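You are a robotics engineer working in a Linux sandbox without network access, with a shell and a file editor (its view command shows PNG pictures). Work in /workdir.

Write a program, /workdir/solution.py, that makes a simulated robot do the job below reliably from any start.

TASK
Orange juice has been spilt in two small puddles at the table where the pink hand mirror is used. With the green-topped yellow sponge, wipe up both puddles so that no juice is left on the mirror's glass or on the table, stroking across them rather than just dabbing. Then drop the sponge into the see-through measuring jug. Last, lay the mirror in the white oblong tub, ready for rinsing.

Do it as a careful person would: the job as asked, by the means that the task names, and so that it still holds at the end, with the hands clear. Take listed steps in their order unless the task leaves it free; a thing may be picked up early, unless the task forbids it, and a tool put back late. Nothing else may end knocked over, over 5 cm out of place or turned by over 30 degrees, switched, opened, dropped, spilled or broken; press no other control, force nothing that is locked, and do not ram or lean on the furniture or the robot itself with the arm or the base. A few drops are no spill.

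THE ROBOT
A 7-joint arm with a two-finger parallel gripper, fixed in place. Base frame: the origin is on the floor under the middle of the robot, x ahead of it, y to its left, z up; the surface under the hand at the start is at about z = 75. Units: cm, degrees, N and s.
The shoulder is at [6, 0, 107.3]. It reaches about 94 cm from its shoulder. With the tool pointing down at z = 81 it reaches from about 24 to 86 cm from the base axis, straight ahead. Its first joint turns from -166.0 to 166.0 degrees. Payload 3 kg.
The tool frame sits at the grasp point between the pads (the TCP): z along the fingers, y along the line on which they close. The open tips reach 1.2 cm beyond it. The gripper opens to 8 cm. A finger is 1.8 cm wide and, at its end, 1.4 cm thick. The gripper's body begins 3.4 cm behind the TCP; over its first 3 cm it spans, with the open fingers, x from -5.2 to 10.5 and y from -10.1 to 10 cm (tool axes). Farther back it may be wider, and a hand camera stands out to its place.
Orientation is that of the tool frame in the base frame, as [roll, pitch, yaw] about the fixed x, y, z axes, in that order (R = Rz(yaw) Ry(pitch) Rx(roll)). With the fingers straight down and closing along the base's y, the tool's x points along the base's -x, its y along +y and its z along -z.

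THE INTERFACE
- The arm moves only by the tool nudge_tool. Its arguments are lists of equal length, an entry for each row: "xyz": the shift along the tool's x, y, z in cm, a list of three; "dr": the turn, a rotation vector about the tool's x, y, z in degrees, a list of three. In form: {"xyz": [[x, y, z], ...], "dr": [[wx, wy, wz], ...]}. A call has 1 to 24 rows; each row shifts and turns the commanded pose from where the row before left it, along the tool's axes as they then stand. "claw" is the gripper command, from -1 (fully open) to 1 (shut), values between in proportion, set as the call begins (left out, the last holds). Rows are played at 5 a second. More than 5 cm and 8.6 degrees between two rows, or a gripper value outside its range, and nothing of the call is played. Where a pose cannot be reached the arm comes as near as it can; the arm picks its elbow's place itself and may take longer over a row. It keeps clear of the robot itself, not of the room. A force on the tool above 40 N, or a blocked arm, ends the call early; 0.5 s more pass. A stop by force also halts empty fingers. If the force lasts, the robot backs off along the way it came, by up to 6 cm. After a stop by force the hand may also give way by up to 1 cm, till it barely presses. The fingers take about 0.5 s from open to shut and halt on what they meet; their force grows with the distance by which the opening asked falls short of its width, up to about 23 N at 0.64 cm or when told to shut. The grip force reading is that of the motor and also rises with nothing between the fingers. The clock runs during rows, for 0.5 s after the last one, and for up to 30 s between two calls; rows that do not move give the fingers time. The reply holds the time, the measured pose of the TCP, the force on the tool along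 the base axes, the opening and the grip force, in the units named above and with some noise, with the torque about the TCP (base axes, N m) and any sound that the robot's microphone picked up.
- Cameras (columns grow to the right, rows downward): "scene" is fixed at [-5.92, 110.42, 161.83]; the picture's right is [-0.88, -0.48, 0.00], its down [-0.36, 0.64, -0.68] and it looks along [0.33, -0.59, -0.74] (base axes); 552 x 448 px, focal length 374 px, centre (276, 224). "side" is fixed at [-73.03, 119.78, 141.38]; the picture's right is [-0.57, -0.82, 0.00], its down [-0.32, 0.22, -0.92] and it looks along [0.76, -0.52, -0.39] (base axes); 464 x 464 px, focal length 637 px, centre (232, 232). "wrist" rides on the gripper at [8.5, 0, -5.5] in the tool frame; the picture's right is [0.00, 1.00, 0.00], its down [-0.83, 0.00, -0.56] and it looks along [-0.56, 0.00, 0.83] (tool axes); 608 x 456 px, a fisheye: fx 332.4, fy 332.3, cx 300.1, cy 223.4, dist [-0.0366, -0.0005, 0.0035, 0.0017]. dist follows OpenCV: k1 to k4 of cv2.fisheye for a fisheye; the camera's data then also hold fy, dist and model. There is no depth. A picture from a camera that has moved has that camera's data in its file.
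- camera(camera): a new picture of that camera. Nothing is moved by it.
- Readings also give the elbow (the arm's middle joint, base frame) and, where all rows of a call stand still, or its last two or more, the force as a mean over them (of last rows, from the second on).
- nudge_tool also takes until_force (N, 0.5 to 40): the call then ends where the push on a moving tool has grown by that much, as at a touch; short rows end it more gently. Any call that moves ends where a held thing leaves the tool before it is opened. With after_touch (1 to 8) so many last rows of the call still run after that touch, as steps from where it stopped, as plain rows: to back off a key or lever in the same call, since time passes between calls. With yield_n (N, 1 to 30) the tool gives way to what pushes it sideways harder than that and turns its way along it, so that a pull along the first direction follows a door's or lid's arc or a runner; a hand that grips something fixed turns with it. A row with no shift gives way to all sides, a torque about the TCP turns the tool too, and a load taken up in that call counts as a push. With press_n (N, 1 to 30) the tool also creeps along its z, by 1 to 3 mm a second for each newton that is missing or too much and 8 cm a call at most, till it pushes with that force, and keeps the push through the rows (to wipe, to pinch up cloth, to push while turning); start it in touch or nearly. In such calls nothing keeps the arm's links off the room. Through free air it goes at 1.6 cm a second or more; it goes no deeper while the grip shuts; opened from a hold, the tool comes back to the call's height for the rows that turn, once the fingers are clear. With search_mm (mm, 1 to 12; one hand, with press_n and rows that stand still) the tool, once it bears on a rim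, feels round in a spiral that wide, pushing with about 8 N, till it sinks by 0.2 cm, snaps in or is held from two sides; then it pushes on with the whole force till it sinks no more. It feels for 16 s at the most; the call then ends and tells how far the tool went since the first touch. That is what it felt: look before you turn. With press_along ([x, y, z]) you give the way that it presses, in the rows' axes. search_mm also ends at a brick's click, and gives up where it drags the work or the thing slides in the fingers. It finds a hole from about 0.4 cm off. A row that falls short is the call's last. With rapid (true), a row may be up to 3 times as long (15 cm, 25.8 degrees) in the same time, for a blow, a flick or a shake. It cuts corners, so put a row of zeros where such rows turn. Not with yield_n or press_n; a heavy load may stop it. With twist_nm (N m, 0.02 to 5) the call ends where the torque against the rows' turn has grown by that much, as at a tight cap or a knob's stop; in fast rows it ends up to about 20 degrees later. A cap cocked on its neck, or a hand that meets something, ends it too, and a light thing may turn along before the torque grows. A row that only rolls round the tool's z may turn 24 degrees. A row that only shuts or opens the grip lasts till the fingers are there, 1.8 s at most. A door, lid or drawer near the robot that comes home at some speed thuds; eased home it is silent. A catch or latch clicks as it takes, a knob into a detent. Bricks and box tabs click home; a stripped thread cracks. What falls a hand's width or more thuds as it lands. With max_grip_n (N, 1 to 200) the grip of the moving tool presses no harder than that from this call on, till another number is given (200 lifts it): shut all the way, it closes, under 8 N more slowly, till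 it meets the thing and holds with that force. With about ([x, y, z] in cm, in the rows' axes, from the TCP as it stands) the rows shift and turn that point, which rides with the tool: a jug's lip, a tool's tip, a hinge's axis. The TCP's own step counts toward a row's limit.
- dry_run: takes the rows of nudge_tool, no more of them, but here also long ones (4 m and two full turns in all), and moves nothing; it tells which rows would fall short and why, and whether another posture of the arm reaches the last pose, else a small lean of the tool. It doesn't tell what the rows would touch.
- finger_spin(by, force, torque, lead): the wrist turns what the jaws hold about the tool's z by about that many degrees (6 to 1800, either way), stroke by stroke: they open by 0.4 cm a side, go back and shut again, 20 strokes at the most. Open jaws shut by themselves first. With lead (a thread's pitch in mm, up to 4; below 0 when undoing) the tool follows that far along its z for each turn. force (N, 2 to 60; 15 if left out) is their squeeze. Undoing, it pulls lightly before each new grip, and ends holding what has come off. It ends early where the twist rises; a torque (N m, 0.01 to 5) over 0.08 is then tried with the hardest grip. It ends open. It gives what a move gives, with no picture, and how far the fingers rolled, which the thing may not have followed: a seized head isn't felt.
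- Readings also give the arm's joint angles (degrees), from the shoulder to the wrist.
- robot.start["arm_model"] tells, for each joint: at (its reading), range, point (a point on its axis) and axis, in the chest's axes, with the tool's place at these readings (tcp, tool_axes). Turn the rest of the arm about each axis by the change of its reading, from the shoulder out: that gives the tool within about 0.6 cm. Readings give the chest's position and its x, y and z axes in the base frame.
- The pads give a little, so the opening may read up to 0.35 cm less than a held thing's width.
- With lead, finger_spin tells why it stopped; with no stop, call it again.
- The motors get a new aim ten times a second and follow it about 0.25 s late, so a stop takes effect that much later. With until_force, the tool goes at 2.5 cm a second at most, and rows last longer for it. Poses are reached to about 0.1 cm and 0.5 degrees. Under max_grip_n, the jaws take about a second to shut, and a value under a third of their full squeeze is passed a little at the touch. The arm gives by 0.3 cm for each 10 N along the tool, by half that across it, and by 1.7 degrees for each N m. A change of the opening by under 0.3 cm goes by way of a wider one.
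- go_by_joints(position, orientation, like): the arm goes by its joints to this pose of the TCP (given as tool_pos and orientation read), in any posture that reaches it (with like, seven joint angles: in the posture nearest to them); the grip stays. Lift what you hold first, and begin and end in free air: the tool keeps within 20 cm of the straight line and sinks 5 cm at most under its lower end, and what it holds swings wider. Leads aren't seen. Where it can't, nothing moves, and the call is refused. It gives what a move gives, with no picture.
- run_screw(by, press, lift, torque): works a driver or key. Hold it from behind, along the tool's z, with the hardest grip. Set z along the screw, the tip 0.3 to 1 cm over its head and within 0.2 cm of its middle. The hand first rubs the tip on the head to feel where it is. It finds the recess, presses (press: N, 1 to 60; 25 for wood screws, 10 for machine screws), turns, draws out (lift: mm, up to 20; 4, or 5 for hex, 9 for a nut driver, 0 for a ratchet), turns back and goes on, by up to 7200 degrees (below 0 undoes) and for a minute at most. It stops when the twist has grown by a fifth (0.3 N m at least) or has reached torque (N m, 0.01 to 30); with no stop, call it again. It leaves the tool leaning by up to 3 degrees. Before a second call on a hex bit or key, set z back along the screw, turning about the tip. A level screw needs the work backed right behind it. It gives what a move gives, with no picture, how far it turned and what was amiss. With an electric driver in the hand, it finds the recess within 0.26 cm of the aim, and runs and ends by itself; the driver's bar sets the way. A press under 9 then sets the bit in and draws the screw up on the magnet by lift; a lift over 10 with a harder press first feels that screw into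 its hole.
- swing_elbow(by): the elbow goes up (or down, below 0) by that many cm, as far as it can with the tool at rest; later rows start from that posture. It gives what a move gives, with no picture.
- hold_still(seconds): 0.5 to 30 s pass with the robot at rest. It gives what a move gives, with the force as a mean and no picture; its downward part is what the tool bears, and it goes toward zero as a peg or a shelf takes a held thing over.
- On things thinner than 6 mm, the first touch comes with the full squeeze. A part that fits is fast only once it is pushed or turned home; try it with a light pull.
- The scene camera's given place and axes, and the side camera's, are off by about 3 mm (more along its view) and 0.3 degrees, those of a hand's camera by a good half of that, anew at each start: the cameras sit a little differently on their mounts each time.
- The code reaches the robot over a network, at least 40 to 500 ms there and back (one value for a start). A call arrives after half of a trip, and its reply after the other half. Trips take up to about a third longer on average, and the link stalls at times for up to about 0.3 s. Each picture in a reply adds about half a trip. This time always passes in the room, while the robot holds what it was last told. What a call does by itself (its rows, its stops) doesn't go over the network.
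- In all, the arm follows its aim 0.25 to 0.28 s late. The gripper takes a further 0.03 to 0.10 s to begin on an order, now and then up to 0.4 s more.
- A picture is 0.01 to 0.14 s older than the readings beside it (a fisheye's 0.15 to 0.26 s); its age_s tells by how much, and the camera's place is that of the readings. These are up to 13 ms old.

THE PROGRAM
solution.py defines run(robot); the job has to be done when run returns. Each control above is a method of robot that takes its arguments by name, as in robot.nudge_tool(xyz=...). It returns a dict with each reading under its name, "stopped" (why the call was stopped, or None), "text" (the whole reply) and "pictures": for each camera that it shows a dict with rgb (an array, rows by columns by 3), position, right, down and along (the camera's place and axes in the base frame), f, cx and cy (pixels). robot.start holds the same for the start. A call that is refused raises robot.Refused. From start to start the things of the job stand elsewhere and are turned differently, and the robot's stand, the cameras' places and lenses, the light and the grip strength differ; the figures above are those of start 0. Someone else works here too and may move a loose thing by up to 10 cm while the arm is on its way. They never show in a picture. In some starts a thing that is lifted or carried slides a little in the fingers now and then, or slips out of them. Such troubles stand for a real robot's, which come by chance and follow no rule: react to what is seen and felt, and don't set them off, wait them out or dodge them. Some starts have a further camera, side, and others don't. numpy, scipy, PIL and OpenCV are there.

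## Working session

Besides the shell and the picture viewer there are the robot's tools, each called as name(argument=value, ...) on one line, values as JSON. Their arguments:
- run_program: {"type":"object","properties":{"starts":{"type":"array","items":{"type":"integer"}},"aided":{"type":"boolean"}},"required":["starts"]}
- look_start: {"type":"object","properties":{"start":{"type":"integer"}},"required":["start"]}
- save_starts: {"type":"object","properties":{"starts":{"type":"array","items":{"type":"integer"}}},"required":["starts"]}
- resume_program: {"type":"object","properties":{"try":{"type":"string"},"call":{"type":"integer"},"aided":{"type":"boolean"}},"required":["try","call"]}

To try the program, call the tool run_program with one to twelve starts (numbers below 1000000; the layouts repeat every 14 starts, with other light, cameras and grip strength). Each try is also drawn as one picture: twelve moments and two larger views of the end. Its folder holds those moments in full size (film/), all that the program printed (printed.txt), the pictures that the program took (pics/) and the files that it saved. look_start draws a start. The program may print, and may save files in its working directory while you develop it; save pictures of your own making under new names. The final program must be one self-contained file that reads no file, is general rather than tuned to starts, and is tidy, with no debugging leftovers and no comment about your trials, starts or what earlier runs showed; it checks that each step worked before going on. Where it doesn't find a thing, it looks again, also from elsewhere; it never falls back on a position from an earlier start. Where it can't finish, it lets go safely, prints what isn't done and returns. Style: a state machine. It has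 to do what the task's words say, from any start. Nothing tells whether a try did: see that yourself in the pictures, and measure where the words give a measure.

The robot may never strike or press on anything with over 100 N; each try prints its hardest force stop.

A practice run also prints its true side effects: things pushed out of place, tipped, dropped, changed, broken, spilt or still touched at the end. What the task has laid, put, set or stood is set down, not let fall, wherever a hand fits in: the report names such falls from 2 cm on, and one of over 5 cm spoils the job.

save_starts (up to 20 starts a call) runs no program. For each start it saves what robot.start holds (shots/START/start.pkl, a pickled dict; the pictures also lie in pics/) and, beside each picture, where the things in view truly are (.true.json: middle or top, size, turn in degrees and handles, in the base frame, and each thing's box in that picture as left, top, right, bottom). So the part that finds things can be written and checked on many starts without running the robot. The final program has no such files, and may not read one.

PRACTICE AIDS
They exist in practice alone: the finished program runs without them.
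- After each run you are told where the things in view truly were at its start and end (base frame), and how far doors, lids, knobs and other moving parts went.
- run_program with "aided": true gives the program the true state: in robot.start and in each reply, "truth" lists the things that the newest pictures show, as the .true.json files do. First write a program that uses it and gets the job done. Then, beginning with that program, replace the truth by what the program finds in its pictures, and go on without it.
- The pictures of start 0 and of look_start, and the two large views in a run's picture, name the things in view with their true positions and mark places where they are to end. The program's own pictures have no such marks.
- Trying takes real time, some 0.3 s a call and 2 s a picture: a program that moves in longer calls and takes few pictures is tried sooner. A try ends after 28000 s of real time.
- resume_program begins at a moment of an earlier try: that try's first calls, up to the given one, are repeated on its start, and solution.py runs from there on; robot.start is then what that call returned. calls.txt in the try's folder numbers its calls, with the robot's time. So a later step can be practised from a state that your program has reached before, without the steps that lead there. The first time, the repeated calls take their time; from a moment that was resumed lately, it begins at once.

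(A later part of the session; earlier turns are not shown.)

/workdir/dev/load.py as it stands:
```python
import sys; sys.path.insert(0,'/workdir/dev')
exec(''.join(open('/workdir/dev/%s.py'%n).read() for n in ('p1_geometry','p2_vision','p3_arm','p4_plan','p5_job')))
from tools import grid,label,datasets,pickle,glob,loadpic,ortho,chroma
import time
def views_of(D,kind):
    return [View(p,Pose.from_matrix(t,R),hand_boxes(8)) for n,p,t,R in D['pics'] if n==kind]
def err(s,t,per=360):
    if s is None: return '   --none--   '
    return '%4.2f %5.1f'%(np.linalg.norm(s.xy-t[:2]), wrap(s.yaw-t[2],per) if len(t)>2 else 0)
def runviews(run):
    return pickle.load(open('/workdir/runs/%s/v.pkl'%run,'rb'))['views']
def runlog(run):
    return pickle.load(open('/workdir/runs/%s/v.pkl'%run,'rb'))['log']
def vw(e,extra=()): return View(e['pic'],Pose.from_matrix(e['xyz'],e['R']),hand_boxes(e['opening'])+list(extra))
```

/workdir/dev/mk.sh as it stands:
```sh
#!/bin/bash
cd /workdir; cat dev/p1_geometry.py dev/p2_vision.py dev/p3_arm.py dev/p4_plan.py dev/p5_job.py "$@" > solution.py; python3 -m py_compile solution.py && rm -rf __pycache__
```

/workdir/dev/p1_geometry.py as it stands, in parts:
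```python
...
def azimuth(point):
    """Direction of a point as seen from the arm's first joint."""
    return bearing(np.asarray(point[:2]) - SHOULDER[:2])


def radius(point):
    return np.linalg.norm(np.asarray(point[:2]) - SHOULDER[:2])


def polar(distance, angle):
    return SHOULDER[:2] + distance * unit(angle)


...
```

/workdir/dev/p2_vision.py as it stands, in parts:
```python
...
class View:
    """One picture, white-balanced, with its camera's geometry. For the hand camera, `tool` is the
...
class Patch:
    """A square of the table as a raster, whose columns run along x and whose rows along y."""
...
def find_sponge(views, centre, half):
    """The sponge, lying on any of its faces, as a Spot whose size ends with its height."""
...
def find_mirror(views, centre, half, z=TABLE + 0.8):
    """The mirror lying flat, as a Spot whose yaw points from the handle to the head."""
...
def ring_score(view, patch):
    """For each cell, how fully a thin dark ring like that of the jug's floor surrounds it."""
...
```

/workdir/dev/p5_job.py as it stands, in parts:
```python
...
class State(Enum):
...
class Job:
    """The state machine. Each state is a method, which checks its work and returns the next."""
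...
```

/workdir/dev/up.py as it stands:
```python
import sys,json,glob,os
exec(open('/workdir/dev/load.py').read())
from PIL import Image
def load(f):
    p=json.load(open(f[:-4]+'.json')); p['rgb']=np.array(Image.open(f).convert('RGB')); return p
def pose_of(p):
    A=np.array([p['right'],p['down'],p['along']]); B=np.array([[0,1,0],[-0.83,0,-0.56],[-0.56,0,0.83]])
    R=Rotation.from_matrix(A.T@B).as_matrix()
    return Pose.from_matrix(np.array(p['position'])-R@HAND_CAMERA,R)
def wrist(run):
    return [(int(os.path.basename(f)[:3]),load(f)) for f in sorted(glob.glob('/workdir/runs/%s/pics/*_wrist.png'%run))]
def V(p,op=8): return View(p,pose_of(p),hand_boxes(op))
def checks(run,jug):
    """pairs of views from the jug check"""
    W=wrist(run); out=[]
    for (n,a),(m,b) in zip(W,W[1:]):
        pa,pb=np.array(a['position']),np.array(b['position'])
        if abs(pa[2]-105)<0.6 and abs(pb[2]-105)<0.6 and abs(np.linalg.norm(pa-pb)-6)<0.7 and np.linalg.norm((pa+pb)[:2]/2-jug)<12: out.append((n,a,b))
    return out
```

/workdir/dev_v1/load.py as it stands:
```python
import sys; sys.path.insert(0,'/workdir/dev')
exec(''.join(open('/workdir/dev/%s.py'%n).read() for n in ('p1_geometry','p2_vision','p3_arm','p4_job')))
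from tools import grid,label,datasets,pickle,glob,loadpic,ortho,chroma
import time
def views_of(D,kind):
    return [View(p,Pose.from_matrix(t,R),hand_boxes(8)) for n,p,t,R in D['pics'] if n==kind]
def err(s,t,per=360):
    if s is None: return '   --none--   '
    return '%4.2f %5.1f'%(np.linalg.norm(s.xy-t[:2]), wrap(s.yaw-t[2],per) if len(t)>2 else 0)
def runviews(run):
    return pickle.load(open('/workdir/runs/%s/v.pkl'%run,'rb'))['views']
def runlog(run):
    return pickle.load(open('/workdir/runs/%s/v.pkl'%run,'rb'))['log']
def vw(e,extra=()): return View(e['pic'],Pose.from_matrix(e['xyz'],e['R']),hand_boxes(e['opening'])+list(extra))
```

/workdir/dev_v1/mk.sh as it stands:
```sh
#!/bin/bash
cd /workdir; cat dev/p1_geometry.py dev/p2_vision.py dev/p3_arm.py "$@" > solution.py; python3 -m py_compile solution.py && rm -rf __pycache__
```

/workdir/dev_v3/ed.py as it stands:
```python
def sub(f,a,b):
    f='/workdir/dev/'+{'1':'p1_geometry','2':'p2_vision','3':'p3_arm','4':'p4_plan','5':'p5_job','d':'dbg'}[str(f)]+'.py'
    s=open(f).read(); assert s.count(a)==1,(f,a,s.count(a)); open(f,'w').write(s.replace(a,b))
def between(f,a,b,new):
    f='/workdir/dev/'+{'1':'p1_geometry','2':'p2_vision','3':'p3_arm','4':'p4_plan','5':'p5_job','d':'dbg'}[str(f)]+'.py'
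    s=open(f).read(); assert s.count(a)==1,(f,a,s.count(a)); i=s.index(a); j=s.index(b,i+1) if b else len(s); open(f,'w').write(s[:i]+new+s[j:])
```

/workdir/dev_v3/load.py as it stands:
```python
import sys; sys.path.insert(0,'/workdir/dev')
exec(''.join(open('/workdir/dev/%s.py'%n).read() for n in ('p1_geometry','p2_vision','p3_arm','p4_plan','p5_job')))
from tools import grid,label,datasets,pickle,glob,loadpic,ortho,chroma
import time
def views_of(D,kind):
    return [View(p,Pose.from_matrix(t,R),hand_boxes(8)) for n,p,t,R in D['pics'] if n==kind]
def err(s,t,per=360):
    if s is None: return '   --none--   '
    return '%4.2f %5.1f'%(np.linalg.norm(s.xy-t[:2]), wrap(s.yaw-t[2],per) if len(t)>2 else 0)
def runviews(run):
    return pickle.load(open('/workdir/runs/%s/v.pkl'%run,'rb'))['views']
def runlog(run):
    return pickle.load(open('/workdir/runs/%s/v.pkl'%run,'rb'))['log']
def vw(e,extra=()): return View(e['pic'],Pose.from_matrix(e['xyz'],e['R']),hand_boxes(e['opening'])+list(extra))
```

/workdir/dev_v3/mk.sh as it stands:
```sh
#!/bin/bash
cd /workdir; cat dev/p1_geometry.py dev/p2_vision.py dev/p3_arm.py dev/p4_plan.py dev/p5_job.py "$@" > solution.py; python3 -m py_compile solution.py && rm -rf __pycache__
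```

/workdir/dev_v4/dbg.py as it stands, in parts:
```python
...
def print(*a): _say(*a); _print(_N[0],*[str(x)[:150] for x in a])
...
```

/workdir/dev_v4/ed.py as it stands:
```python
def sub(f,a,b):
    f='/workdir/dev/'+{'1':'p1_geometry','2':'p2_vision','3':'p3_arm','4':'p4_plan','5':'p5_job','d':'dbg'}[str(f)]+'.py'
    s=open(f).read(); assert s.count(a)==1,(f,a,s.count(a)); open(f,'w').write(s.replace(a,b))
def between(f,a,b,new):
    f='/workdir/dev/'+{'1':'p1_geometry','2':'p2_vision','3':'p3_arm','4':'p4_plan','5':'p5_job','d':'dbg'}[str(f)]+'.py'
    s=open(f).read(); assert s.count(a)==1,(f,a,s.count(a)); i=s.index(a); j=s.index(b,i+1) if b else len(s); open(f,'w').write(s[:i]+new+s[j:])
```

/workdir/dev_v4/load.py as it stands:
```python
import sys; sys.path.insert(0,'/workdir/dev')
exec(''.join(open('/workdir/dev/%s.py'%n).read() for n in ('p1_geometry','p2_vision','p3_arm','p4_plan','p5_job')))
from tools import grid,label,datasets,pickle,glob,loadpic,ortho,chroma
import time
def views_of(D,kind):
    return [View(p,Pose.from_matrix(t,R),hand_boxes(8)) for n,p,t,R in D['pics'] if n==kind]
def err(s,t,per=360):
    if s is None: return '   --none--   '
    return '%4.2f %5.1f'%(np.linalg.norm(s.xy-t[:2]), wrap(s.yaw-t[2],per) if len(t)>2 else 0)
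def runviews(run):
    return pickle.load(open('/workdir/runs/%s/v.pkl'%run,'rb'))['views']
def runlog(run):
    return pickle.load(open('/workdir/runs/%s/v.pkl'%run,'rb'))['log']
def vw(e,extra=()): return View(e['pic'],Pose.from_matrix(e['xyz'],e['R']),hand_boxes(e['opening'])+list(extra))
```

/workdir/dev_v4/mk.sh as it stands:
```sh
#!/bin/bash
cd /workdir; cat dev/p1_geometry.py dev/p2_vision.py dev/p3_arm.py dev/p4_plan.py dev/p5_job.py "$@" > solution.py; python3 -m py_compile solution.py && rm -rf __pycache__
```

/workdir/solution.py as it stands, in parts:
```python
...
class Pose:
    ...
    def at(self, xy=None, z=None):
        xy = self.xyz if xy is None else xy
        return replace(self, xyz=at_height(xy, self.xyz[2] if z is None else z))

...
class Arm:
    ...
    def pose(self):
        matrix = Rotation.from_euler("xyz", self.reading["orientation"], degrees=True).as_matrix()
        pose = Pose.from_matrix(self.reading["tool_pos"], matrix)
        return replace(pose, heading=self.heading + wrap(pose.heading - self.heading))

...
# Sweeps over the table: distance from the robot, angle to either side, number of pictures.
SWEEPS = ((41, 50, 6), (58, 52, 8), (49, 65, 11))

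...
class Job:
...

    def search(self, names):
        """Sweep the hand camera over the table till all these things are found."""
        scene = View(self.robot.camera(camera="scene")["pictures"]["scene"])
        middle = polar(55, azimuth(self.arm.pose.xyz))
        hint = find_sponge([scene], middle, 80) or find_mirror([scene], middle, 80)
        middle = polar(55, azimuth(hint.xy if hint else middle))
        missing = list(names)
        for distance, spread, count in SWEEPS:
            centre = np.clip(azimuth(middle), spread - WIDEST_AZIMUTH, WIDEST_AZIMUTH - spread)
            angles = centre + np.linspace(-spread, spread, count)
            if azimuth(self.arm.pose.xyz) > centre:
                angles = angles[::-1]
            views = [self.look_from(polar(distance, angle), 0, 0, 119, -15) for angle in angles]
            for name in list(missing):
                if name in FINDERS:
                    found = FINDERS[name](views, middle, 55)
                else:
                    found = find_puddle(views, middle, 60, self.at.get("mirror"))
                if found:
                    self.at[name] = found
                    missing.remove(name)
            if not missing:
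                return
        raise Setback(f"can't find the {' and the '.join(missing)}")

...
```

View /workdir/tmp/a.png

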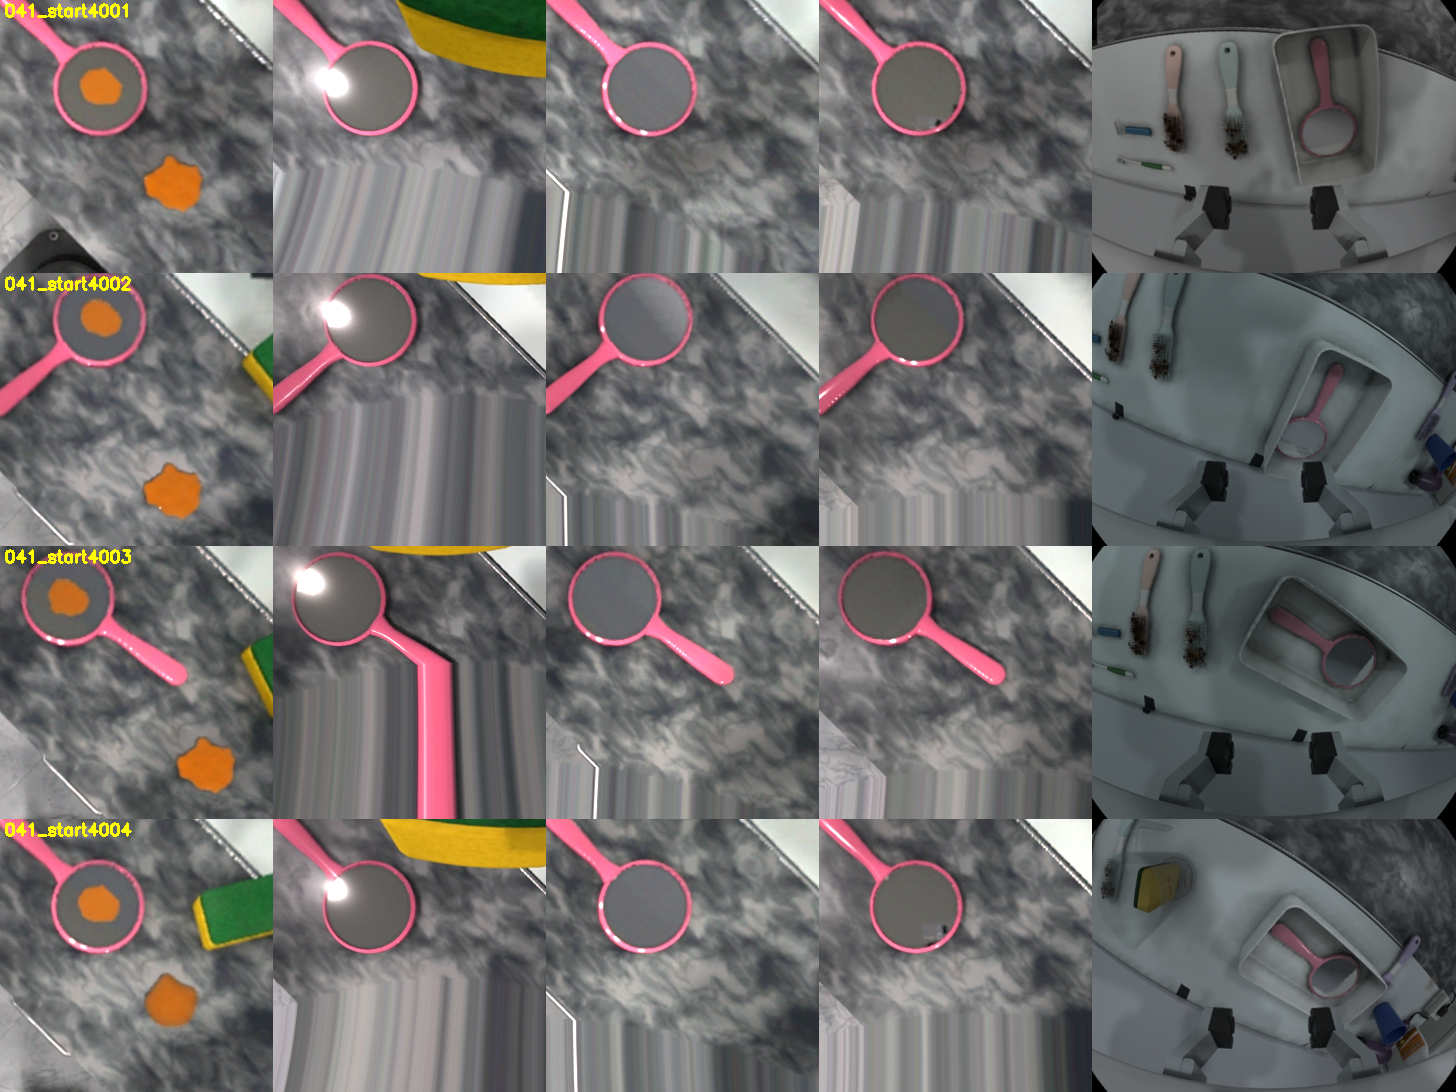

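View /workdir/tmp/b.png

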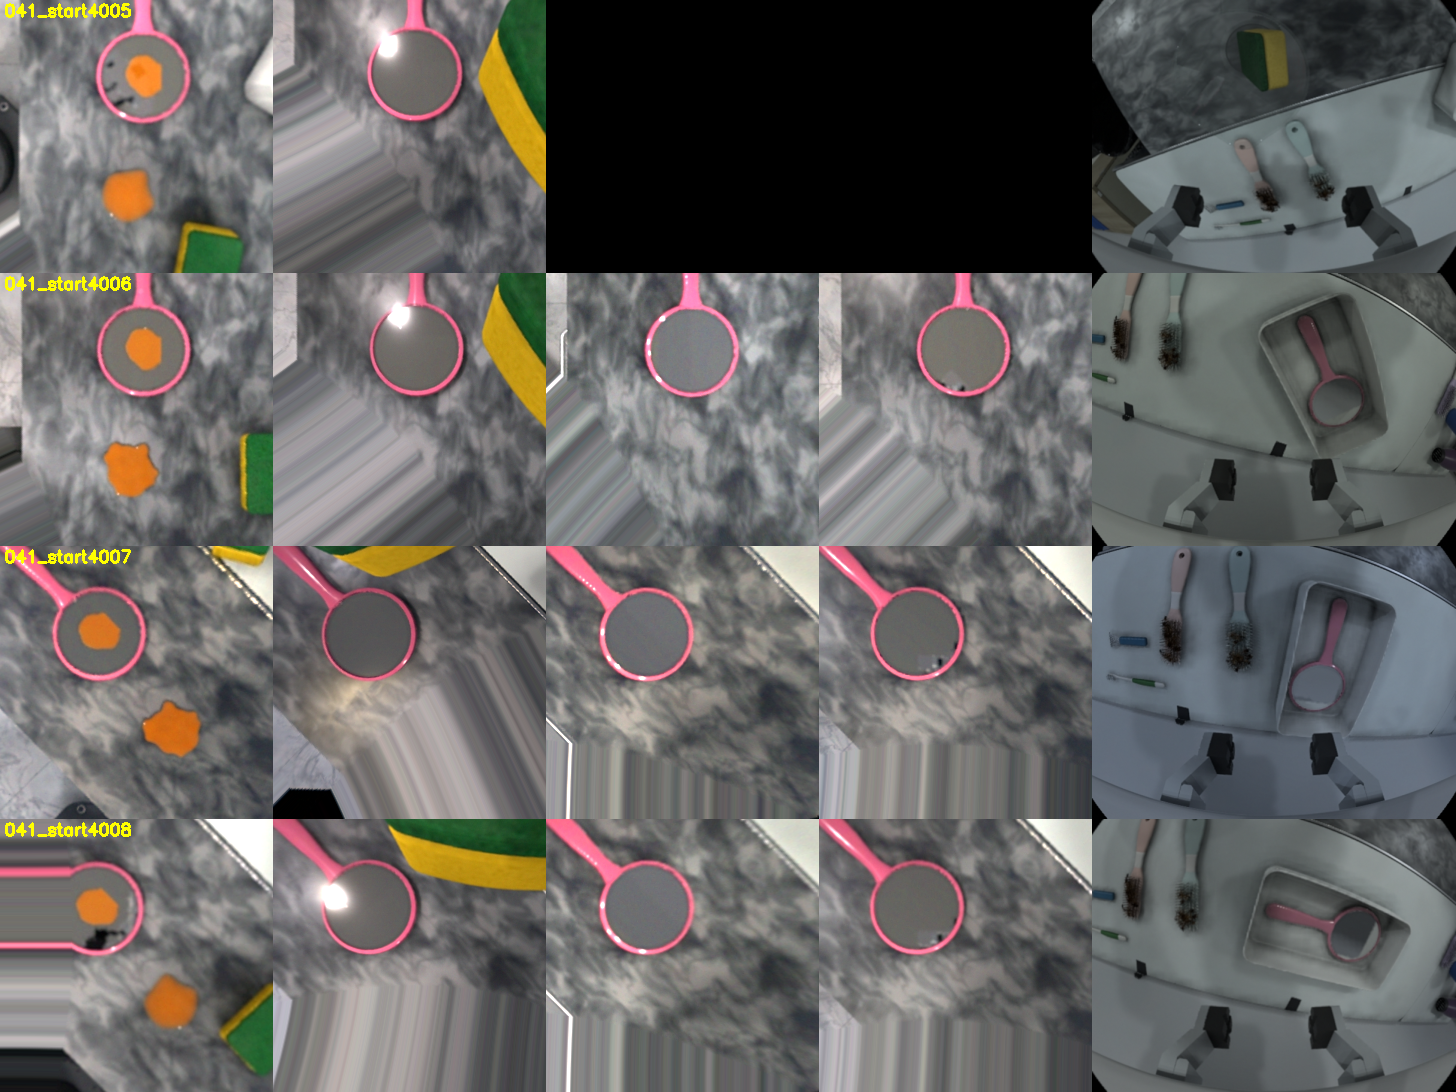

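View /workdir/tmp/c.png

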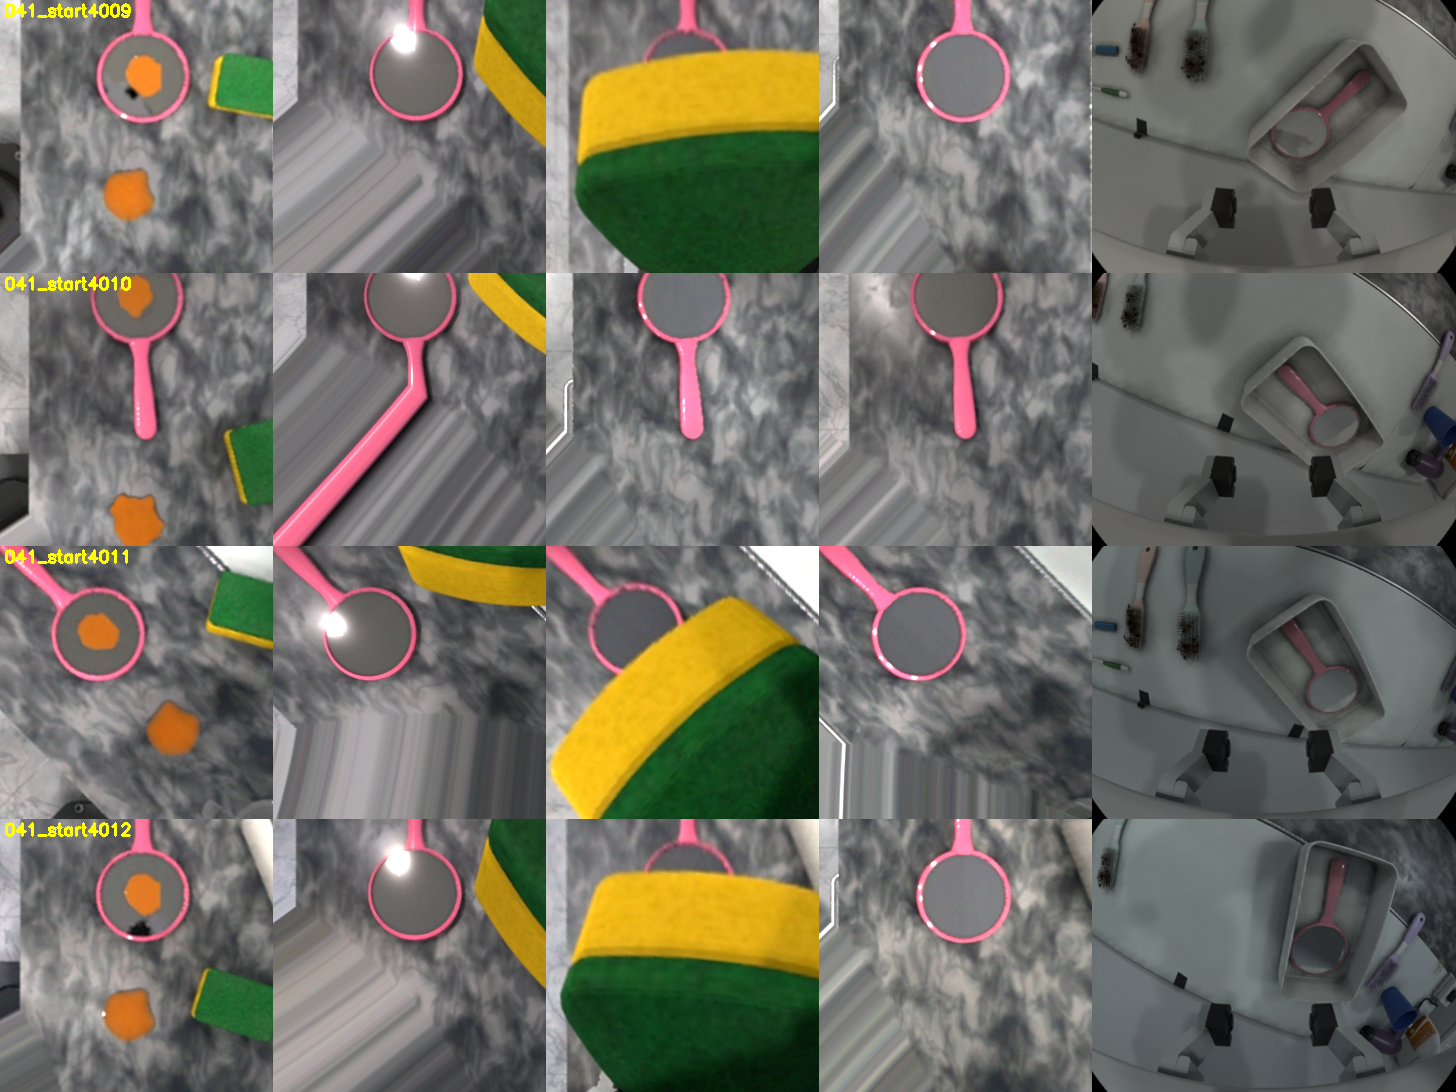

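run_program(starts=[52013,52014,52015,52016,52017,52018,52019,52020,52021,52022,52023,52024], aided=false)

```text
start 52013: the program ran to its end; ended at 284 s after 199 calls; force stops 0; side effects: none; picture: runs/042_start52013/film.png
truly, at the start (base frame, cm): sponge middle [30.8, 67.7, 76.6]; measuring jug middle [46.6, 16.4, 82.2], turned -59.0 degrees; hand mirror middle [8.5, 58.0, 75.6], turned -45.0 degrees; soaking tub top [54.9, 64.5, 75.3], turned -136.0 degrees
truly, at the end (base frame, cm): sponge middle [45.3, 18.6, 80.2]; measuring jug middle [46.6, 16.4, 82.2], turned -59.0 degrees; hand mirror middle [55.1, 64.2, 76.0], turned 44.0 degrees; soaking tub top [54.9, 64.5, 75.3], turned -136.0 degrees; flat hair tangle middle [64.5, 51.0, 78.2]; round hair tangle middle [66.7, 54.3, 78.2]; mint hairbrush middle [61.8, 48.0, 76.4], turned 51.0 degrees; soaking tub middle [54.9, 64.5, 78.7], turned -136.0 degrees; long hair tangle middle [73.6, 42.9, 78.2]; small hair tangle middle [77.2, 45.3, 78.2]; pink hairbrush middle [70.5, 39.7, 76.4], turned 40.0 degrees; brush-cleaning rake middle [84.9, 35.3, 75.7], turned -45.0 degrees; old toothbrush middle [91.9, 42.4, 75.8], turned -45.0 degrees
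truly, parts that move: centre table drawer slides from 0 (shut) to 344 (open) mm: 0 at the start, 0 to 0 on the way, 0 at the end; top left table drawer slides from 0 (shut) to 344 (open) mm: 0 at the start, 0 to 0 on the way, 0 at the end; top right table drawer slides from 0 (shut) to 344 (open) mm: 0 at the start, 0 to 0 on the way, 0 at the end; middle right table drawer slides from 0 (shut) to 344 (open) mm: 0 at the start, 0 to 0 on the way, 0 at the end; middle left table drawer slides from 0 (shut) to 344 (open) mm: 0 at the start, 0 to 0 on the way, 0 at the end
The job is done.

start 52014: the program ran to its end; ended at 317 s after 191 calls; force stops 0; side effects: none; picture: runs/042_start52014/film.png
truly, at the start (base frame, cm): sponge middle [33.5, 39.2, 76.6]; measuring jug middle [54.7, 26.4, 82.2], turned 143.0 degrees; hand mirror middle [8.5, 58.0, 75.6], turned -45.0 degrees; soaking tub top [46.1, 69.2, 75.3], turned -47.0 degrees
truly, at the end (base frame, cm): sponge middle [55.7, 25.9, 80.1]; measuring jug middle [54.7, 26.4, 82.2], turned 143.0 degrees; hand mirror middle [46.1, 69.5, 76.0], turned 133.0 degrees; soaking tub top [46.1, 69.2, 75.3], turned -47.0 degrees; soaking tub middle [46.1, 69.2, 78.7], turned -47.0 degrees; flat hair tangle middle [64.5, 51.0, 78.2]; round hair tangle middle [66.7, 54.3, 78.2]; mint hairbrush middle [61.8, 48.0, 76.4], turned 51.0 degrees; long hair tangle middle [73.6, 43.0, 78.2]; small hair tangle middle [77.2, 45.3, 78.2]; pink hairbrush middle [70.5, 39.7, 76.4], turned 40.0 degrees
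truly, parts that move: centre table drawer slides from 0 (shut) to 344 (open) mm: 0 at the start, 0 to 0 on the way, 0 at the end; top right table drawer slides from 0 (shut) to 344 (open) mm: 0 at the start, 0 to 0 on the way, 0 at the end
The job is done.

start 52015: the program ran to its end; ended at 290 s after 191 calls; force stops 0; side effects: none; picture: runs/042_start52015/film.png
truly, at the start (base frame, cm): sponge middle [55.4, 32.6, 76.6]; measuring jug middle [48.8, 3.0, 82.2], turned -34.0 degrees; hand mirror middle [42.0, 40.0, 75.6], turned -90.0 degrees; soaking tub top [84.1, 20.8, 75.3], turned 152.0 degrees
truly, at the end (base frame, cm): sponge middle [47.5, 4.1, 80.1]; measuring jug middle [48.8, 3.0, 82.2], turned -34.0 degrees; hand mirror middle [84.2, 20.4, 76.0], turned -28.0 degrees; soaking tub top [84.1, 20.8, 75.3], turned 152.0 degrees; round hair tangle middle [80.6, -3.8, 78.2]; soaking tub middle [84.1, 20.8, 78.7], turned 152.0 degrees; flat hair tangle middle [76.7, -4.5, 78.2]; mint hairbrush middle [72.6, -4.8, 76.4], turned 6.0 degrees; long hair tangle middle [77.4, -16.7, 78.2]; small hair tangle middle [81.6, -17.6, 78.2]; pink hairbrush middle [72.9, -16.8, 76.4], turned -5.0 degrees
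truly, parts that move: centre table drawer slides from 0 (shut) to 344 (open) mm: 0 at the start, 0 to 0 on the way, 0 at the end; top right table drawer slides from 0 (shut) to 344 (open) mm: 0 at the start, 0 to 0 on the way, 0 at the end
The job is done.

start 52016: the program ran to its end; ended at 388 s after 290 calls; force stops 0; side effects: none; picture: runs/042_start52016/film.png
truly, at the start (base frame, cm): sponge middle [55.5, 21.7, 76.6]; measuring jug middle [34.9, -11.0, 82.2], turned -16.0 degrees; hand mirror middle [40.7, 36.2, 75.6], turned 94.0 degrees; soaking tub top [86.3, 32.5, 75.3], turned 66.0 degrees
truly, at the end (base frame, cm): sponge middle [33.8, -10.9, 80.1]; measuring jug middle [34.9, -11.0, 82.2], turned -16.0 degrees; hand mirror middle [86.3, 32.5, 76.0], turned 66.0 degrees; soaking tub top [86.3, 32.5, 75.3], turned 66.0 degrees; soaking tub middle [86.3, 32.5, 78.7], turned 66.0 degrees; round hair tangle middle [80.6, -8.8, 78.2]; flat hair tangle middle [76.7, -9.5, 78.2]; mint hairbrush middle [72.6, -9.8, 76.4], turned 6.0 degrees
truly, parts that move: centre table drawer slides from 0 (shut) to 344 (open) mm: 0 at the start, 0 to 0 on the way, 0 at the end; top right table drawer slides from 0 (shut) to 344 (open) mm: 0 at the start, 0 to 0 on the way, 0 at the end
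Setback in finding the things: can't find the jug.
The job is done.

start 52017: the program ran to its end; ended at 419 s after 233 calls; force stops 0; side effects: none; picture: runs/042_start52017/film.png
truly, at the start (base frame, cm): sponge middle [31.4, 56.3, 76.6]; measuring jug middle [32.8, 28.8, 82.2], turned 151.0 degrees; hand mirror middle [8.5, 58.0, 75.6], turned -45.0 degrees; soaking tub top [49.0, 72.2, 75.3], turned -85.0 degrees
truly, at the end (base frame, cm): sponge middle [33.5, 28.8, 80.2]; measuring jug middle [32.8, 28.8, 82.2], turned 151.0 degrees; hand mirror middle [49.2, 72.7, 76.0], turned 95.0 degrees; soaking tub top [49.0, 72.2, 75.3], turned -85.0 degrees; soaking tub middle [49.0, 72.2, 78.7], turned -85.0 degrees; flat hair tangle middle [64.5, 51.0, 78.2]; round hair tangle middle [66.7, 54.3, 78.2]; mint hairbrush middle [61.8, 48.0, 76.4], turned 51.0 degrees; long hair tangle middle [73.6, 42.9, 78.2]; small hair tangle middle [77.2, 45.3, 78.2]; pink hairbrush middle [70.5, 39.7, 76.4], turned 40.0 degrees
truly, parts that move: centre table drawer slides from 0 (shut) to 344 (open) mm: 0 at the start, 0 to 0 on the way, 0 at the end
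Setback in taking the mirror: the mirror isn't in the fingers.
The job is done.

start 52018: the program ran to its end; ended at 333 s after 204 calls; force stops 0; side effects: none; picture: runs/042_start52018/film.png
truly, at the start (base frame, cm): sponge middle [53.4, 15.6, 76.6]; measuring jug middle [43.0, -4.1, 82.2], turned -177.0 degrees; hand mirror middle [42.0, 35.0, 75.6], turned -90.0 degrees; soaking tub top [69.0, 37.0, 75.3], turned -158.0 degrees
truly, at the end (base frame, cm): sponge middle [44.3, -4.3, 80.1]; measuring jug middle [43.0, -4.1, 82.2], turned -177.0 degrees; hand mirror middle [69.1, 36.5, 76.0], turned 23.0 degrees; soaking tub top [69.0, 37.0, 75.3], turned -158.0 degrees; soaking tub middle [69.0, 37.0, 78.7], turned -158.0 degrees; lilac hairbrush middle [65.6, 56.0, 76.4], turned 3.0 degrees; flat hair tangle middle [76.7, -9.5, 78.2]; round hair tangle middle [80.6, -8.8, 78.2]; mint hairbrush middle [72.6, -9.8, 76.4], turned 6.0 degrees
truly, parts that move: top right table drawer slides from 0 (shut) to 344 (open) mm: 0 at the start, 0 to 0 on the way, 0 at the end; centre table drawer slides from 0 (shut) to 344 (open) mm: 0 at the start, 0 to 0 on the way, 0 at the end; middle right table drawer slides from 0 (shut) to 344 (open) mm: 0 at the start, 0 to 0 on the way, 0 at the end
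The job is done.

start 52019: the program ran to its end; ended at 348 s after 223 calls; force stops 0; side effects: none; picture: runs/042_start52019/film.png
truly, at the start (base frame, cm): sponge middle [26.1, 66.4, 76.6]; measuring jug middle [50.8, 27.1, 82.2], turned 108.0 degrees; hand mirror middle [8.5, 58.0, 75.6], turned -45.0 degrees; soaking tub top [55.9, 71.3, 75.3], turned 112.0 degrees
truly, at the end (base frame, cm): sponge middle [51.7, 26.0, 80.1]; measuring jug middle [50.8, 27.1, 82.2], turned 108.0 degrees; hand mirror middle [56.0, 71.4, 76.0], turned 108.0 degrees; soaking tub top [55.9, 71.3, 75.3], turned 112.0 degrees; flat hair tangle middle [64.5, 51.0, 78.2]; round hair tangle middle [66.7, 54.3, 78.2]; mint hairbrush middle [61.8, 48.0, 76.4], turned 51.0 degrees; soaking tub middle [55.9, 71.3, 78.7], turned 112.0 degrees; long hair tangle middle [73.6, 42.9, 78.2]; small hair tangle middle [77.2, 45.3, 78.2]; pink hairbrush middle [70.5, 39.7, 76.4], turned 40.0 degrees; brush-cleaning rake middle [84.9, 35.3, 75.7], turned -45.0 degrees
truly, parts that move: centre table drawer slides from 0 (shut) to 344 (open) mm: 0 at the start, 0 to 0 on the way, 0 at the end; top left table drawer slides from 0 (shut) to 344 (open) mm: 0 at the start, 0 to 0 on the way, 0 at the end; top right table drawer slides from 0 (shut) to 344 (open) mm: 0 at the start, 0 to 0 on the way, 0 at the end; middle right table drawer slides from 0 (shut) to 344 (open) mm: 0 at the start, 0 to 0 on the way, 0 at the end; middle left table drawer slides from 0 (shut) to 344 (open) mm: 0 at the start, 0 to 0 on the way, 0 at the end
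The job is done.

start 52020: the program ran to its end; ended at 299 s after 199 calls; force stops 0; side effects: none; picture: runs/042_start52020/film.png
truly, at the start (base frame, cm): sponge middle [54.8, 21.8, 76.6]; measuring jug middle [37.5, -14.5, 82.2], turned 98.0 degrees; hand mirror middle [42.0, 35.0, 75.6], turned -90.0 degrees; soaking tub top [78.8, 18.9, 75.3], turned -7.0 degrees
truly, at the end (base frame, cm): sponge middle [37.3, -16.3, 80.1]; measuring jug middle [37.5, -14.5, 82.2], turned 98.0 degrees; hand mirror middle [79.2, 18.9, 76.0], turned -7.0 degrees; soaking tub top [78.8, 18.9, 75.3], turned -7.0 degrees; soaking tub middle [78.8, 18.9, 78.7], turned -7.0 degrees; round hair tangle middle [80.6, -8.8, 78.2]; flat hair tangle middle [76.7, -9.5, 78.2]; mint hairbrush middle [72.6, -9.8, 76.4], turned 6.0 degrees; long hair tangle middle [77.4, -21.7, 78.2]; small hair tangle middle [81.6, -22.6, 78.2]; pink hairbrush middle [72.9, -21.8, 76.4], turned -5.0 degrees
truly, parts that move: centre table drawer slides from 0 (shut) to 344 (open) mm: 0 at the start, 0 to 0 on the way, 0 at the end; top right table drawer slides from 0 (shut) to 344 (open) mm: 0 at the start, 0 to 0 on the way, 0 at the end; middle right table drawer slides from 0 (shut) to 344 (open) mm: 0 at the start, 0 to 0 on the way, 0 at the end
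The job is done.

start 52021: the program ran to its end; ended at 314 s after 197 calls; force stops 0; side effects: none; picture: runs/042_start52021/film.png
truly, at the start (base frame, cm): sponge middle [35.8, 68.0, 76.6]; measuring jug middle [41.9, 15.4, 82.2], turned -163.0 degrees; hand mirror middle [12.0, 54.4, 75.6], turned -45.0 degrees; soaking tub top [52.2, 55.0, 75.3], turned 62.0 degrees
truly, at the end (base frame, cm): sponge middle [42.4, 16.7, 80.3]; measuring jug middle [41.9, 15.4, 82.2], turned -163.0 degrees; hand mirror middle [52.1, 55.0, 76.0], turned 64.0 degrees; soaking tub top [52.2, 55.0, 75.3], turned 62.0 degrees; flat hair tangle middle [68.0, 47.5, 78.2]; soaking tub middle [52.2, 55.0, 78.7], turned 62.0 degrees; round hair tangle middle [70.2, 50.8, 78.2]; mint hairbrush middle [65.3, 44.5, 76.4], turned 51.0 degrees; long hair tangle middle [77.2, 39.4, 78.2]; pink hairbrush middle [74.0, 36.2, 76.4], turned 40.0 degrees; small hair tangle middle [80.7, 41.8, 78.2]; brush-cleaning rake middle [88.4, 31.8, 75.7], turned -45.0 degrees
truly, parts that move: centre table drawer slides from 0 (shut) to 344 (open) mm: 0 at the start, 0 to 0 on the way, 0 at the end; top right table drawer slides from 0 (shut) to 344 (open) mm: 0 at the start, 0 to 0 on the way, 0 at the end
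The job is done.

start 52022: the program ran to its end; ended at 349 s after 232 calls; force stops 0; side effects: none; picture: runs/042_start52022/film.png
truly, at the start (base frame, cm): sponge middle [32.2, 60.2, 76.6]; measuring jug middle [32.6, 30.0, 82.2], turned 43.0 degrees; hand mirror middle [4.3, 63.0, 75.6], turned 40.0 degrees; soaking tub top [41.4, 82.0, 75.3], turned -136.0 degrees
truly, at the end (base frame, cm): sponge middle [31.0, 29.1, 80.1]; measuring jug middle [32.6, 30.0, 82.2], turned 43.0 degrees; hand mirror middle [42.6, 81.7, 76.0], turned 50.0 degrees; soaking tub top [41.4, 82.0, 75.3], turned -136.0 degrees; soaking tub middle [41.4, 82.0, 78.7], turned -136.0 degrees; flat hair tangle middle [60.9, 54.6, 78.2]; round hair tangle middle [63.2, 57.8, 78.2]; mint hairbrush middle [58.3, 51.5, 76.4], turned 51.0 degrees; long hair tangle middle [70.1, 46.5, 78.2]; pink hairbrush middle [67.0, 43.2, 76.4], turned 40.0 degrees; small hair tangle middle [73.7, 48.8, 78.2]
truly, parts that move: centre table drawer slides from 0 (shut) to 344 (open) mm: 0 at the start, 0 to 0 on the way, 0 at the end; top left table drawer slides from 0 (shut) to 344 (open) mm: 0 at the start, 0 to 0 on the way, 0 at the end
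The job is done.

start 52023: the program ran to its end; ended at 299 s after 201 calls; force stops 0; side effects: none; picture: runs/042_start52023/film.png
truly, at the start (base frame, cm): sponge middle [30.9, 53.4, 76.6]; measuring jug middle [38.5, 23.6, 82.2], turned -79.0 degrees; hand mirror middle [9.3, 59.3, 75.6], turned 146.0 degrees; soaking tub top [46.1, 66.2, 75.3], turned -62.0 degrees
truly, at the end (base frame, cm): sponge middle [37.7, 25.0, 80.1]; measuring jug middle [38.5, 23.6, 82.2], turned -79.0 degrees; hand mirror middle [45.9, 66.2, 76.0], turned 117.0 degrees; soaking tub top [46.1, 66.2, 75.3], turned -62.0 degrees; soaking tub middle [46.1, 66.2, 78.7], turned -62.0 degrees; flat hair tangle middle [64.5, 51.0, 78.2]; round hair tangle middle [66.7, 54.3, 78.2]; mint hairbrush middle [61.8, 48.0, 76.4], turned 51.0 degrees; long hair tangle middle [73.6, 42.9, 78.2]; small hair tangle middle [77.2, 45.3, 78.2]; pink hairbrush middle [70.5, 39.7, 76.4], turned 40.0 degrees
truly, parts that move: centre table drawer slides from 0 (shut) to 344 (open) mm: 0 at the start, 0 to 0 on the way, 0 at the end; top right table drawer slides from 0 (shut) to 344 (open) mm: 0 at the start, 0 to 0 on the way, 0 at the end; middle right table drawer slides from 0 (shut) to 344 (open) mm: 0 at the start, 0 to 0 on the way, 0 at the end
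The job is done.

start 52024: the program ran to its end; ended at 287 s after 202 calls; force stops 0; side effects: none; picture: runs/042_start52024/film.png
truly, at the start (base frame, cm): sponge middle [26.4, 56.1, 76.6]; measuring jug middle [47.3, 61.1, 82.2], turned -111.0 degrees; hand mirror middle [5.0, 61.5, 75.6], turned -45.0 degrees; soaking tub top [25.3, 85.4, 75.3], turned 129.0 degrees
truly, at the end (base frame, cm): sponge middle [46.8, 62.2, 80.1]; measuring jug middle [47.3, 61.1, 82.2], turned -111.0 degrees; hand mirror middle [24.6, 86.0, 76.0], turned 126.0 degrees; soaking tub top [25.3, 85.4, 75.3], turned 129.0 degrees; soaking tub middle [25.3, 85.4, 78.7], turned 129.0 degrees; flat hair tangle middle [60.9, 54.5, 78.2]; lilac hairbrush middle [6.8, 93.0, 76.4], turned 48.0 degrees; round hair tangle middle [63.2, 57.8, 78.2]; mint hairbrush middle [58.3, 51.5, 76.4], turned 51.0 degrees
truly, parts that move: centre table drawer slides from 0 (shut) to 344 (open) mm: 0 at the start, 0 to 0 on the way, 0 at the end; top left table drawer slides from 0 (shut) to 344 (open) mm: 0 at the start, 0 to 0 on the way, 0 at the end
The job is done.
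```

```bash
cd /workdir; cat > tmp/u5.py <<'E'
exec(open('/workdir/dev/up.py').read())
run='042_start52016'; jug=np.array([34.9,-11.0])
for f in sorted(glob.glob('runs/%s/pics/*_scene.png'%run))[1:3]:
    sc=View(load(f)); 
    print(f, sc.position)
W=wrist(run)
p0=pose_of(W[0][1]); print('start',np.round(p0.xyz,1),round(azimuth(p0.xyz)))
sc=View(load(sorted(glob.glob('runs/%s/pics/*_scene.png'%run))[1])); mid=polar(55,azimuth(p0.xyz))
print('hint',find_sponge([sc],mid,80),find_mirror([sc],mid,80))
P=Patch(jug,8,0.15)
print([(n,int(azimuth(p['position'])),int(radius(p['position'])),round(float(ring_score(V(p),P).max()),2)) for n,p in W[1:33]], azimuth(jug),radius(jug))
E
python3 tmp/u5.py
```

```text
runs/042_start52016/pics/001_scene.png [ 85.98 -47.39 175.43]
runs/042_start52016/pics/118_scene.png [ 85.98 -47.39 175.43]
start [ 20.9  50.9 115.8] 74
hint None None
[(6, 110, 40, 0.0), (10, 90, 41, 0.0), (15, 70, 40, 0.0), (19, 49, 40, 0.04), (24, 30, 41, 0.18), (28, 9, 41, 0.54), (34, 6, 57, 0.0), (39, 20, 58, 0.0), (43, 35, 57, 0.0), (48, 50, 58, 0.0), (53, 65, 58, 0.0), (57, 79, 57, 0.0), (62, 95, 57, 0.0), (66, 110, 58, 0.0), (71, 109, 48, 0.0), (76, 97, 48, 0.0), (80, 83, 48, 0.0), (85, 70, 48, 0.0), (89, 57, 49, 0.0), (94, 45, 48, 0.0), (99, 31, 48, 0.0), (103, 19, 48, 0.23), (108, 5, 49, 0.19), (112, -7, 48, 0.21), (117, -19, 48, 0.21), (122, -27, 41, 0.77), (127, -7, 41, 0.72), (131, 12, 40, 0.55), (136, 32, 41, 0.16), (140, 52, 40, 0.0), (145, 72, 40, 0.0), (150, 23, 41, 0.0)] -20.837967673214543 30.922645423702026
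```

View /workdir/runs/042_start52016/pics/000_scene.png

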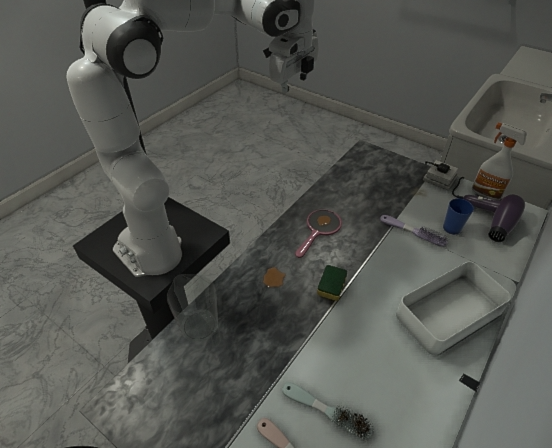

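```bash
cd /workdir; cat > tmp/u6.py <<'E'
exec(open('/workdir/dev/up.py').read())
S={6:(55.5,21.7),7:(31.4,56.3),8:(53.4,15.6),9:(26.1,66.4),10:(54.8,21.8),11:(35.9,68.0),12:(32.2,60.2),13:(30.9,53.4),0:(26.4,56.1),1:(54.6,0.6),2:(57.4,13.8),3:(30.8,67.7),4:(33.5,39.2),5:(55.4,32.6)}
J={6:(34.9,-11.0),7:(32.8,28.9),8:(43.0,-4.1),9:(50.8,27.1),10:(37.5,-14.5),11:(41.9,15.4),12:(32.6,30.0),13:(38.4,23.6),0:(47.3,61.1),1:(51.5,-17.1),2:(41.8,-18.2),3:(46.6,16.4),4:(54.7,26.4),5:(48.8,3.0)}
print({k:(int(azimuth(J[k])-azimuth(S[k])),int(radius(J[k]))) for k in S})
out=[]
for run in sorted(os.listdir('/workdir/runs')):
    if not '036'<run[:4]<'099' or run.startswith('038'): continue
    s=np.array(S[int(run.split('start')[1])%14]); p0=pose_of(load('runs/%s/pics/000_wrist.png'%run))
    sc=View(load('runs/%s/pics/001_scene.png'%run)); mid=polar(55,azimuth(p0.xyz))
    a=find_sponge([sc],mid,80); b=None if a else find_mirror([sc],mid,80); h=a or b
    out.append(('S' if a else 'M' if b else '-')+str(int(azimuth(h.xy if h else mid)-azimuth(s))))
print(out)
E
python3 tmp/u6.py
```

```text
{6: (-44, 30), 7: (-18, 39), 8: (-24, 37), 9: (-41, 52), 10: (-48, 34), 11: (-43, 39), 12: (-18, 40), 13: (-28, 40), 0: (-14, 73), 1: (-21, 48), 2: (-41, 40), 3: (-47, 43), 4: (-26, 55), 5: (-29, 42)}Traceback (most recent call last):
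  File "/workdir/tmp/u6.py", line 9, in <module>
    sc=View(load('runs/%s/pics/001_scene.png'%run)); mid=polar(55,azimuth(p0.xyz))
            ~~~~^^^^^^^^^^^^^^^^^^^^^^^^^^^^^^^^^^
  File "<string>", line 5, in load
FileNotFoundError: [Errno 2] No such file or directory: 'runs/036_start14/pics/001_scene.json'
```

```bash
cd /workdir; sed -i "s#load('runs/%s/pics/001_scene.png'%run)#load('runs/%s/pics/000_scene.png'%run)#" tmp/u6.py; python3 tmp/u6.py | tail -1
```

```text
['S0', 'S-1', 'S0', 'S0', 'S0', 'S0', 'S0', 'S0', 'S0', 'S0', 'S0', 'S0', 'S0', '--12', 'S0', 'S0', 'S0', 'S0', 'S0', 'S0', 'S0', 'S0', 'S0', 'S0', 'S0', 'M16', 'S1', 'S0', 'S0', 'S0', 'S0', 'S0', 'S0', 'S0', 'S0', 'S0', 'S0', 'S0', 'S0', 'S0', 'S0', 'S-1', 'S0', '-50', 'S0', 'S0', 'S0', 'S0', 'S0', 'S0', 'S0', 'S0']
```

```bash
cd /workdir; python3 - <<'E'
exec(open('/workdir/dev/ed.py').read())
between(5,'    def search(self, names):','            centre = np.clip(','''    def work_area(self):
        """The middle of the area to search: toward the things found so far, or else toward the
        sponge or mirror in the scene camera's picture, or else where the hand is."""
        if self.at:
            return polar(55, azimuth(np.mean([spot.xy for spot in self.at.values()], axis=0)))
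        scene = View(self.robot.camera(camera="scene")["pictures"]["scene"])
        ahead = polar(55, azimuth(self.arm.pose.xyz))
        hint = find_sponge([scene], ahead, 80) or find_mirror([scene], ahead, 80)
        return polar(55, azimuth(hint.xy)) if hint else ahead

    def search(self, names):
        """Sweep the hand camera over the table till all these things are found."""
        missing = list(names)
        for distance, spread, count in SWEEPS:
            middle = self.work_area()
''')
sub(5,"(49, 65, 11))","(39, 75, 10))")
E
dev/mk.sh; sed -n '/def work_area/,/def look_for/p' solution.py; cat dev/inj_survey.py; python3 dev/audit.py 'runs/042_*'
```

```text
    def work_area(self):
        """The middle of the area to search: toward the things found so far, or else toward the
        sponge or mirror in the scene camera's picture, or else where the hand is."""
        if self.at:
            return polar(55, azimuth(np.mean([spot.xy for spot in self.at.values()], axis=0)))
        scene = View(self.robot.camera(camera="scene")["pictures"]["scene"])
        ahead = polar(55, azimuth(self.arm.pose.xyz))
        hint = find_sponge([scene], ahead, 80) or find_mirror([scene], ahead, 80)
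        return polar(55, azimuth(hint.xy)) if hint else ahead

    def search(self, names):
        """Sweep the hand camera over the table till all these things are found."""
        missing = list(names)
        for distance, spread, count in SWEEPS:
            middle = self.work_area()
            centre = np.clip(azimuth(middle), spread - WIDEST_AZIMUTH, WIDEST_AZIMUTH - spread)
            angles = centre + np.linspace(-spread, spread, count)
            if azimuth(self.arm.pose.xyz) > centre:
                angles = angles[::-1]
            views = [self.look_from(polar(distance, angle), 0, 0, 119, -15) for angle in angles]
            for name in list(missing):
                if name in FINDERS:
                    found = FINDERS[name](views, middle, 55)
                else:
                    found = find_puddle(views, middle, 60, self.at.get("mirror"))
                if found:
                    self.at[name] = found
                    missing.remove(name)
            if not missing:
                return
        raise Setback(f"can't find the {' and the '.join(missing)}")

    def look_for(self, name, place):

MOST_SETBACKS=1
_i=Job.__init__
def _i2(self,robot): _i(self,robot); self.to_do=[State.SURVEY]
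Job.__init__=_i2
12
```

```bash
cd /workdir; cat > dev/inj_nohint.py <<'E'

MOST_SETBACKS=1
_i=Job.__init__
def _i2(self,robot): _i(self,robot); self.to_do=[State.SURVEY]
Job.__init__=_i2
_w=Job.work_area
def _w2(self):
    m=_w(self) if self.at else polar(55,azimuth(self.arm.pose.xyz)+45)
    print('sweep at',round(azimuth(m)),{k:np.round(v.xy).tolist() for k,v in self.at.items()})
    return m
Job.work_area=_w2
_r=Job.run
def _r2(self): _r(self); print({k:np.round(v.xy).tolist() for k,v in self.at.items()})
Job.run=_r2
E
dev/mk.sh dev/inj_nohint.py
```

```text
(no output)
```

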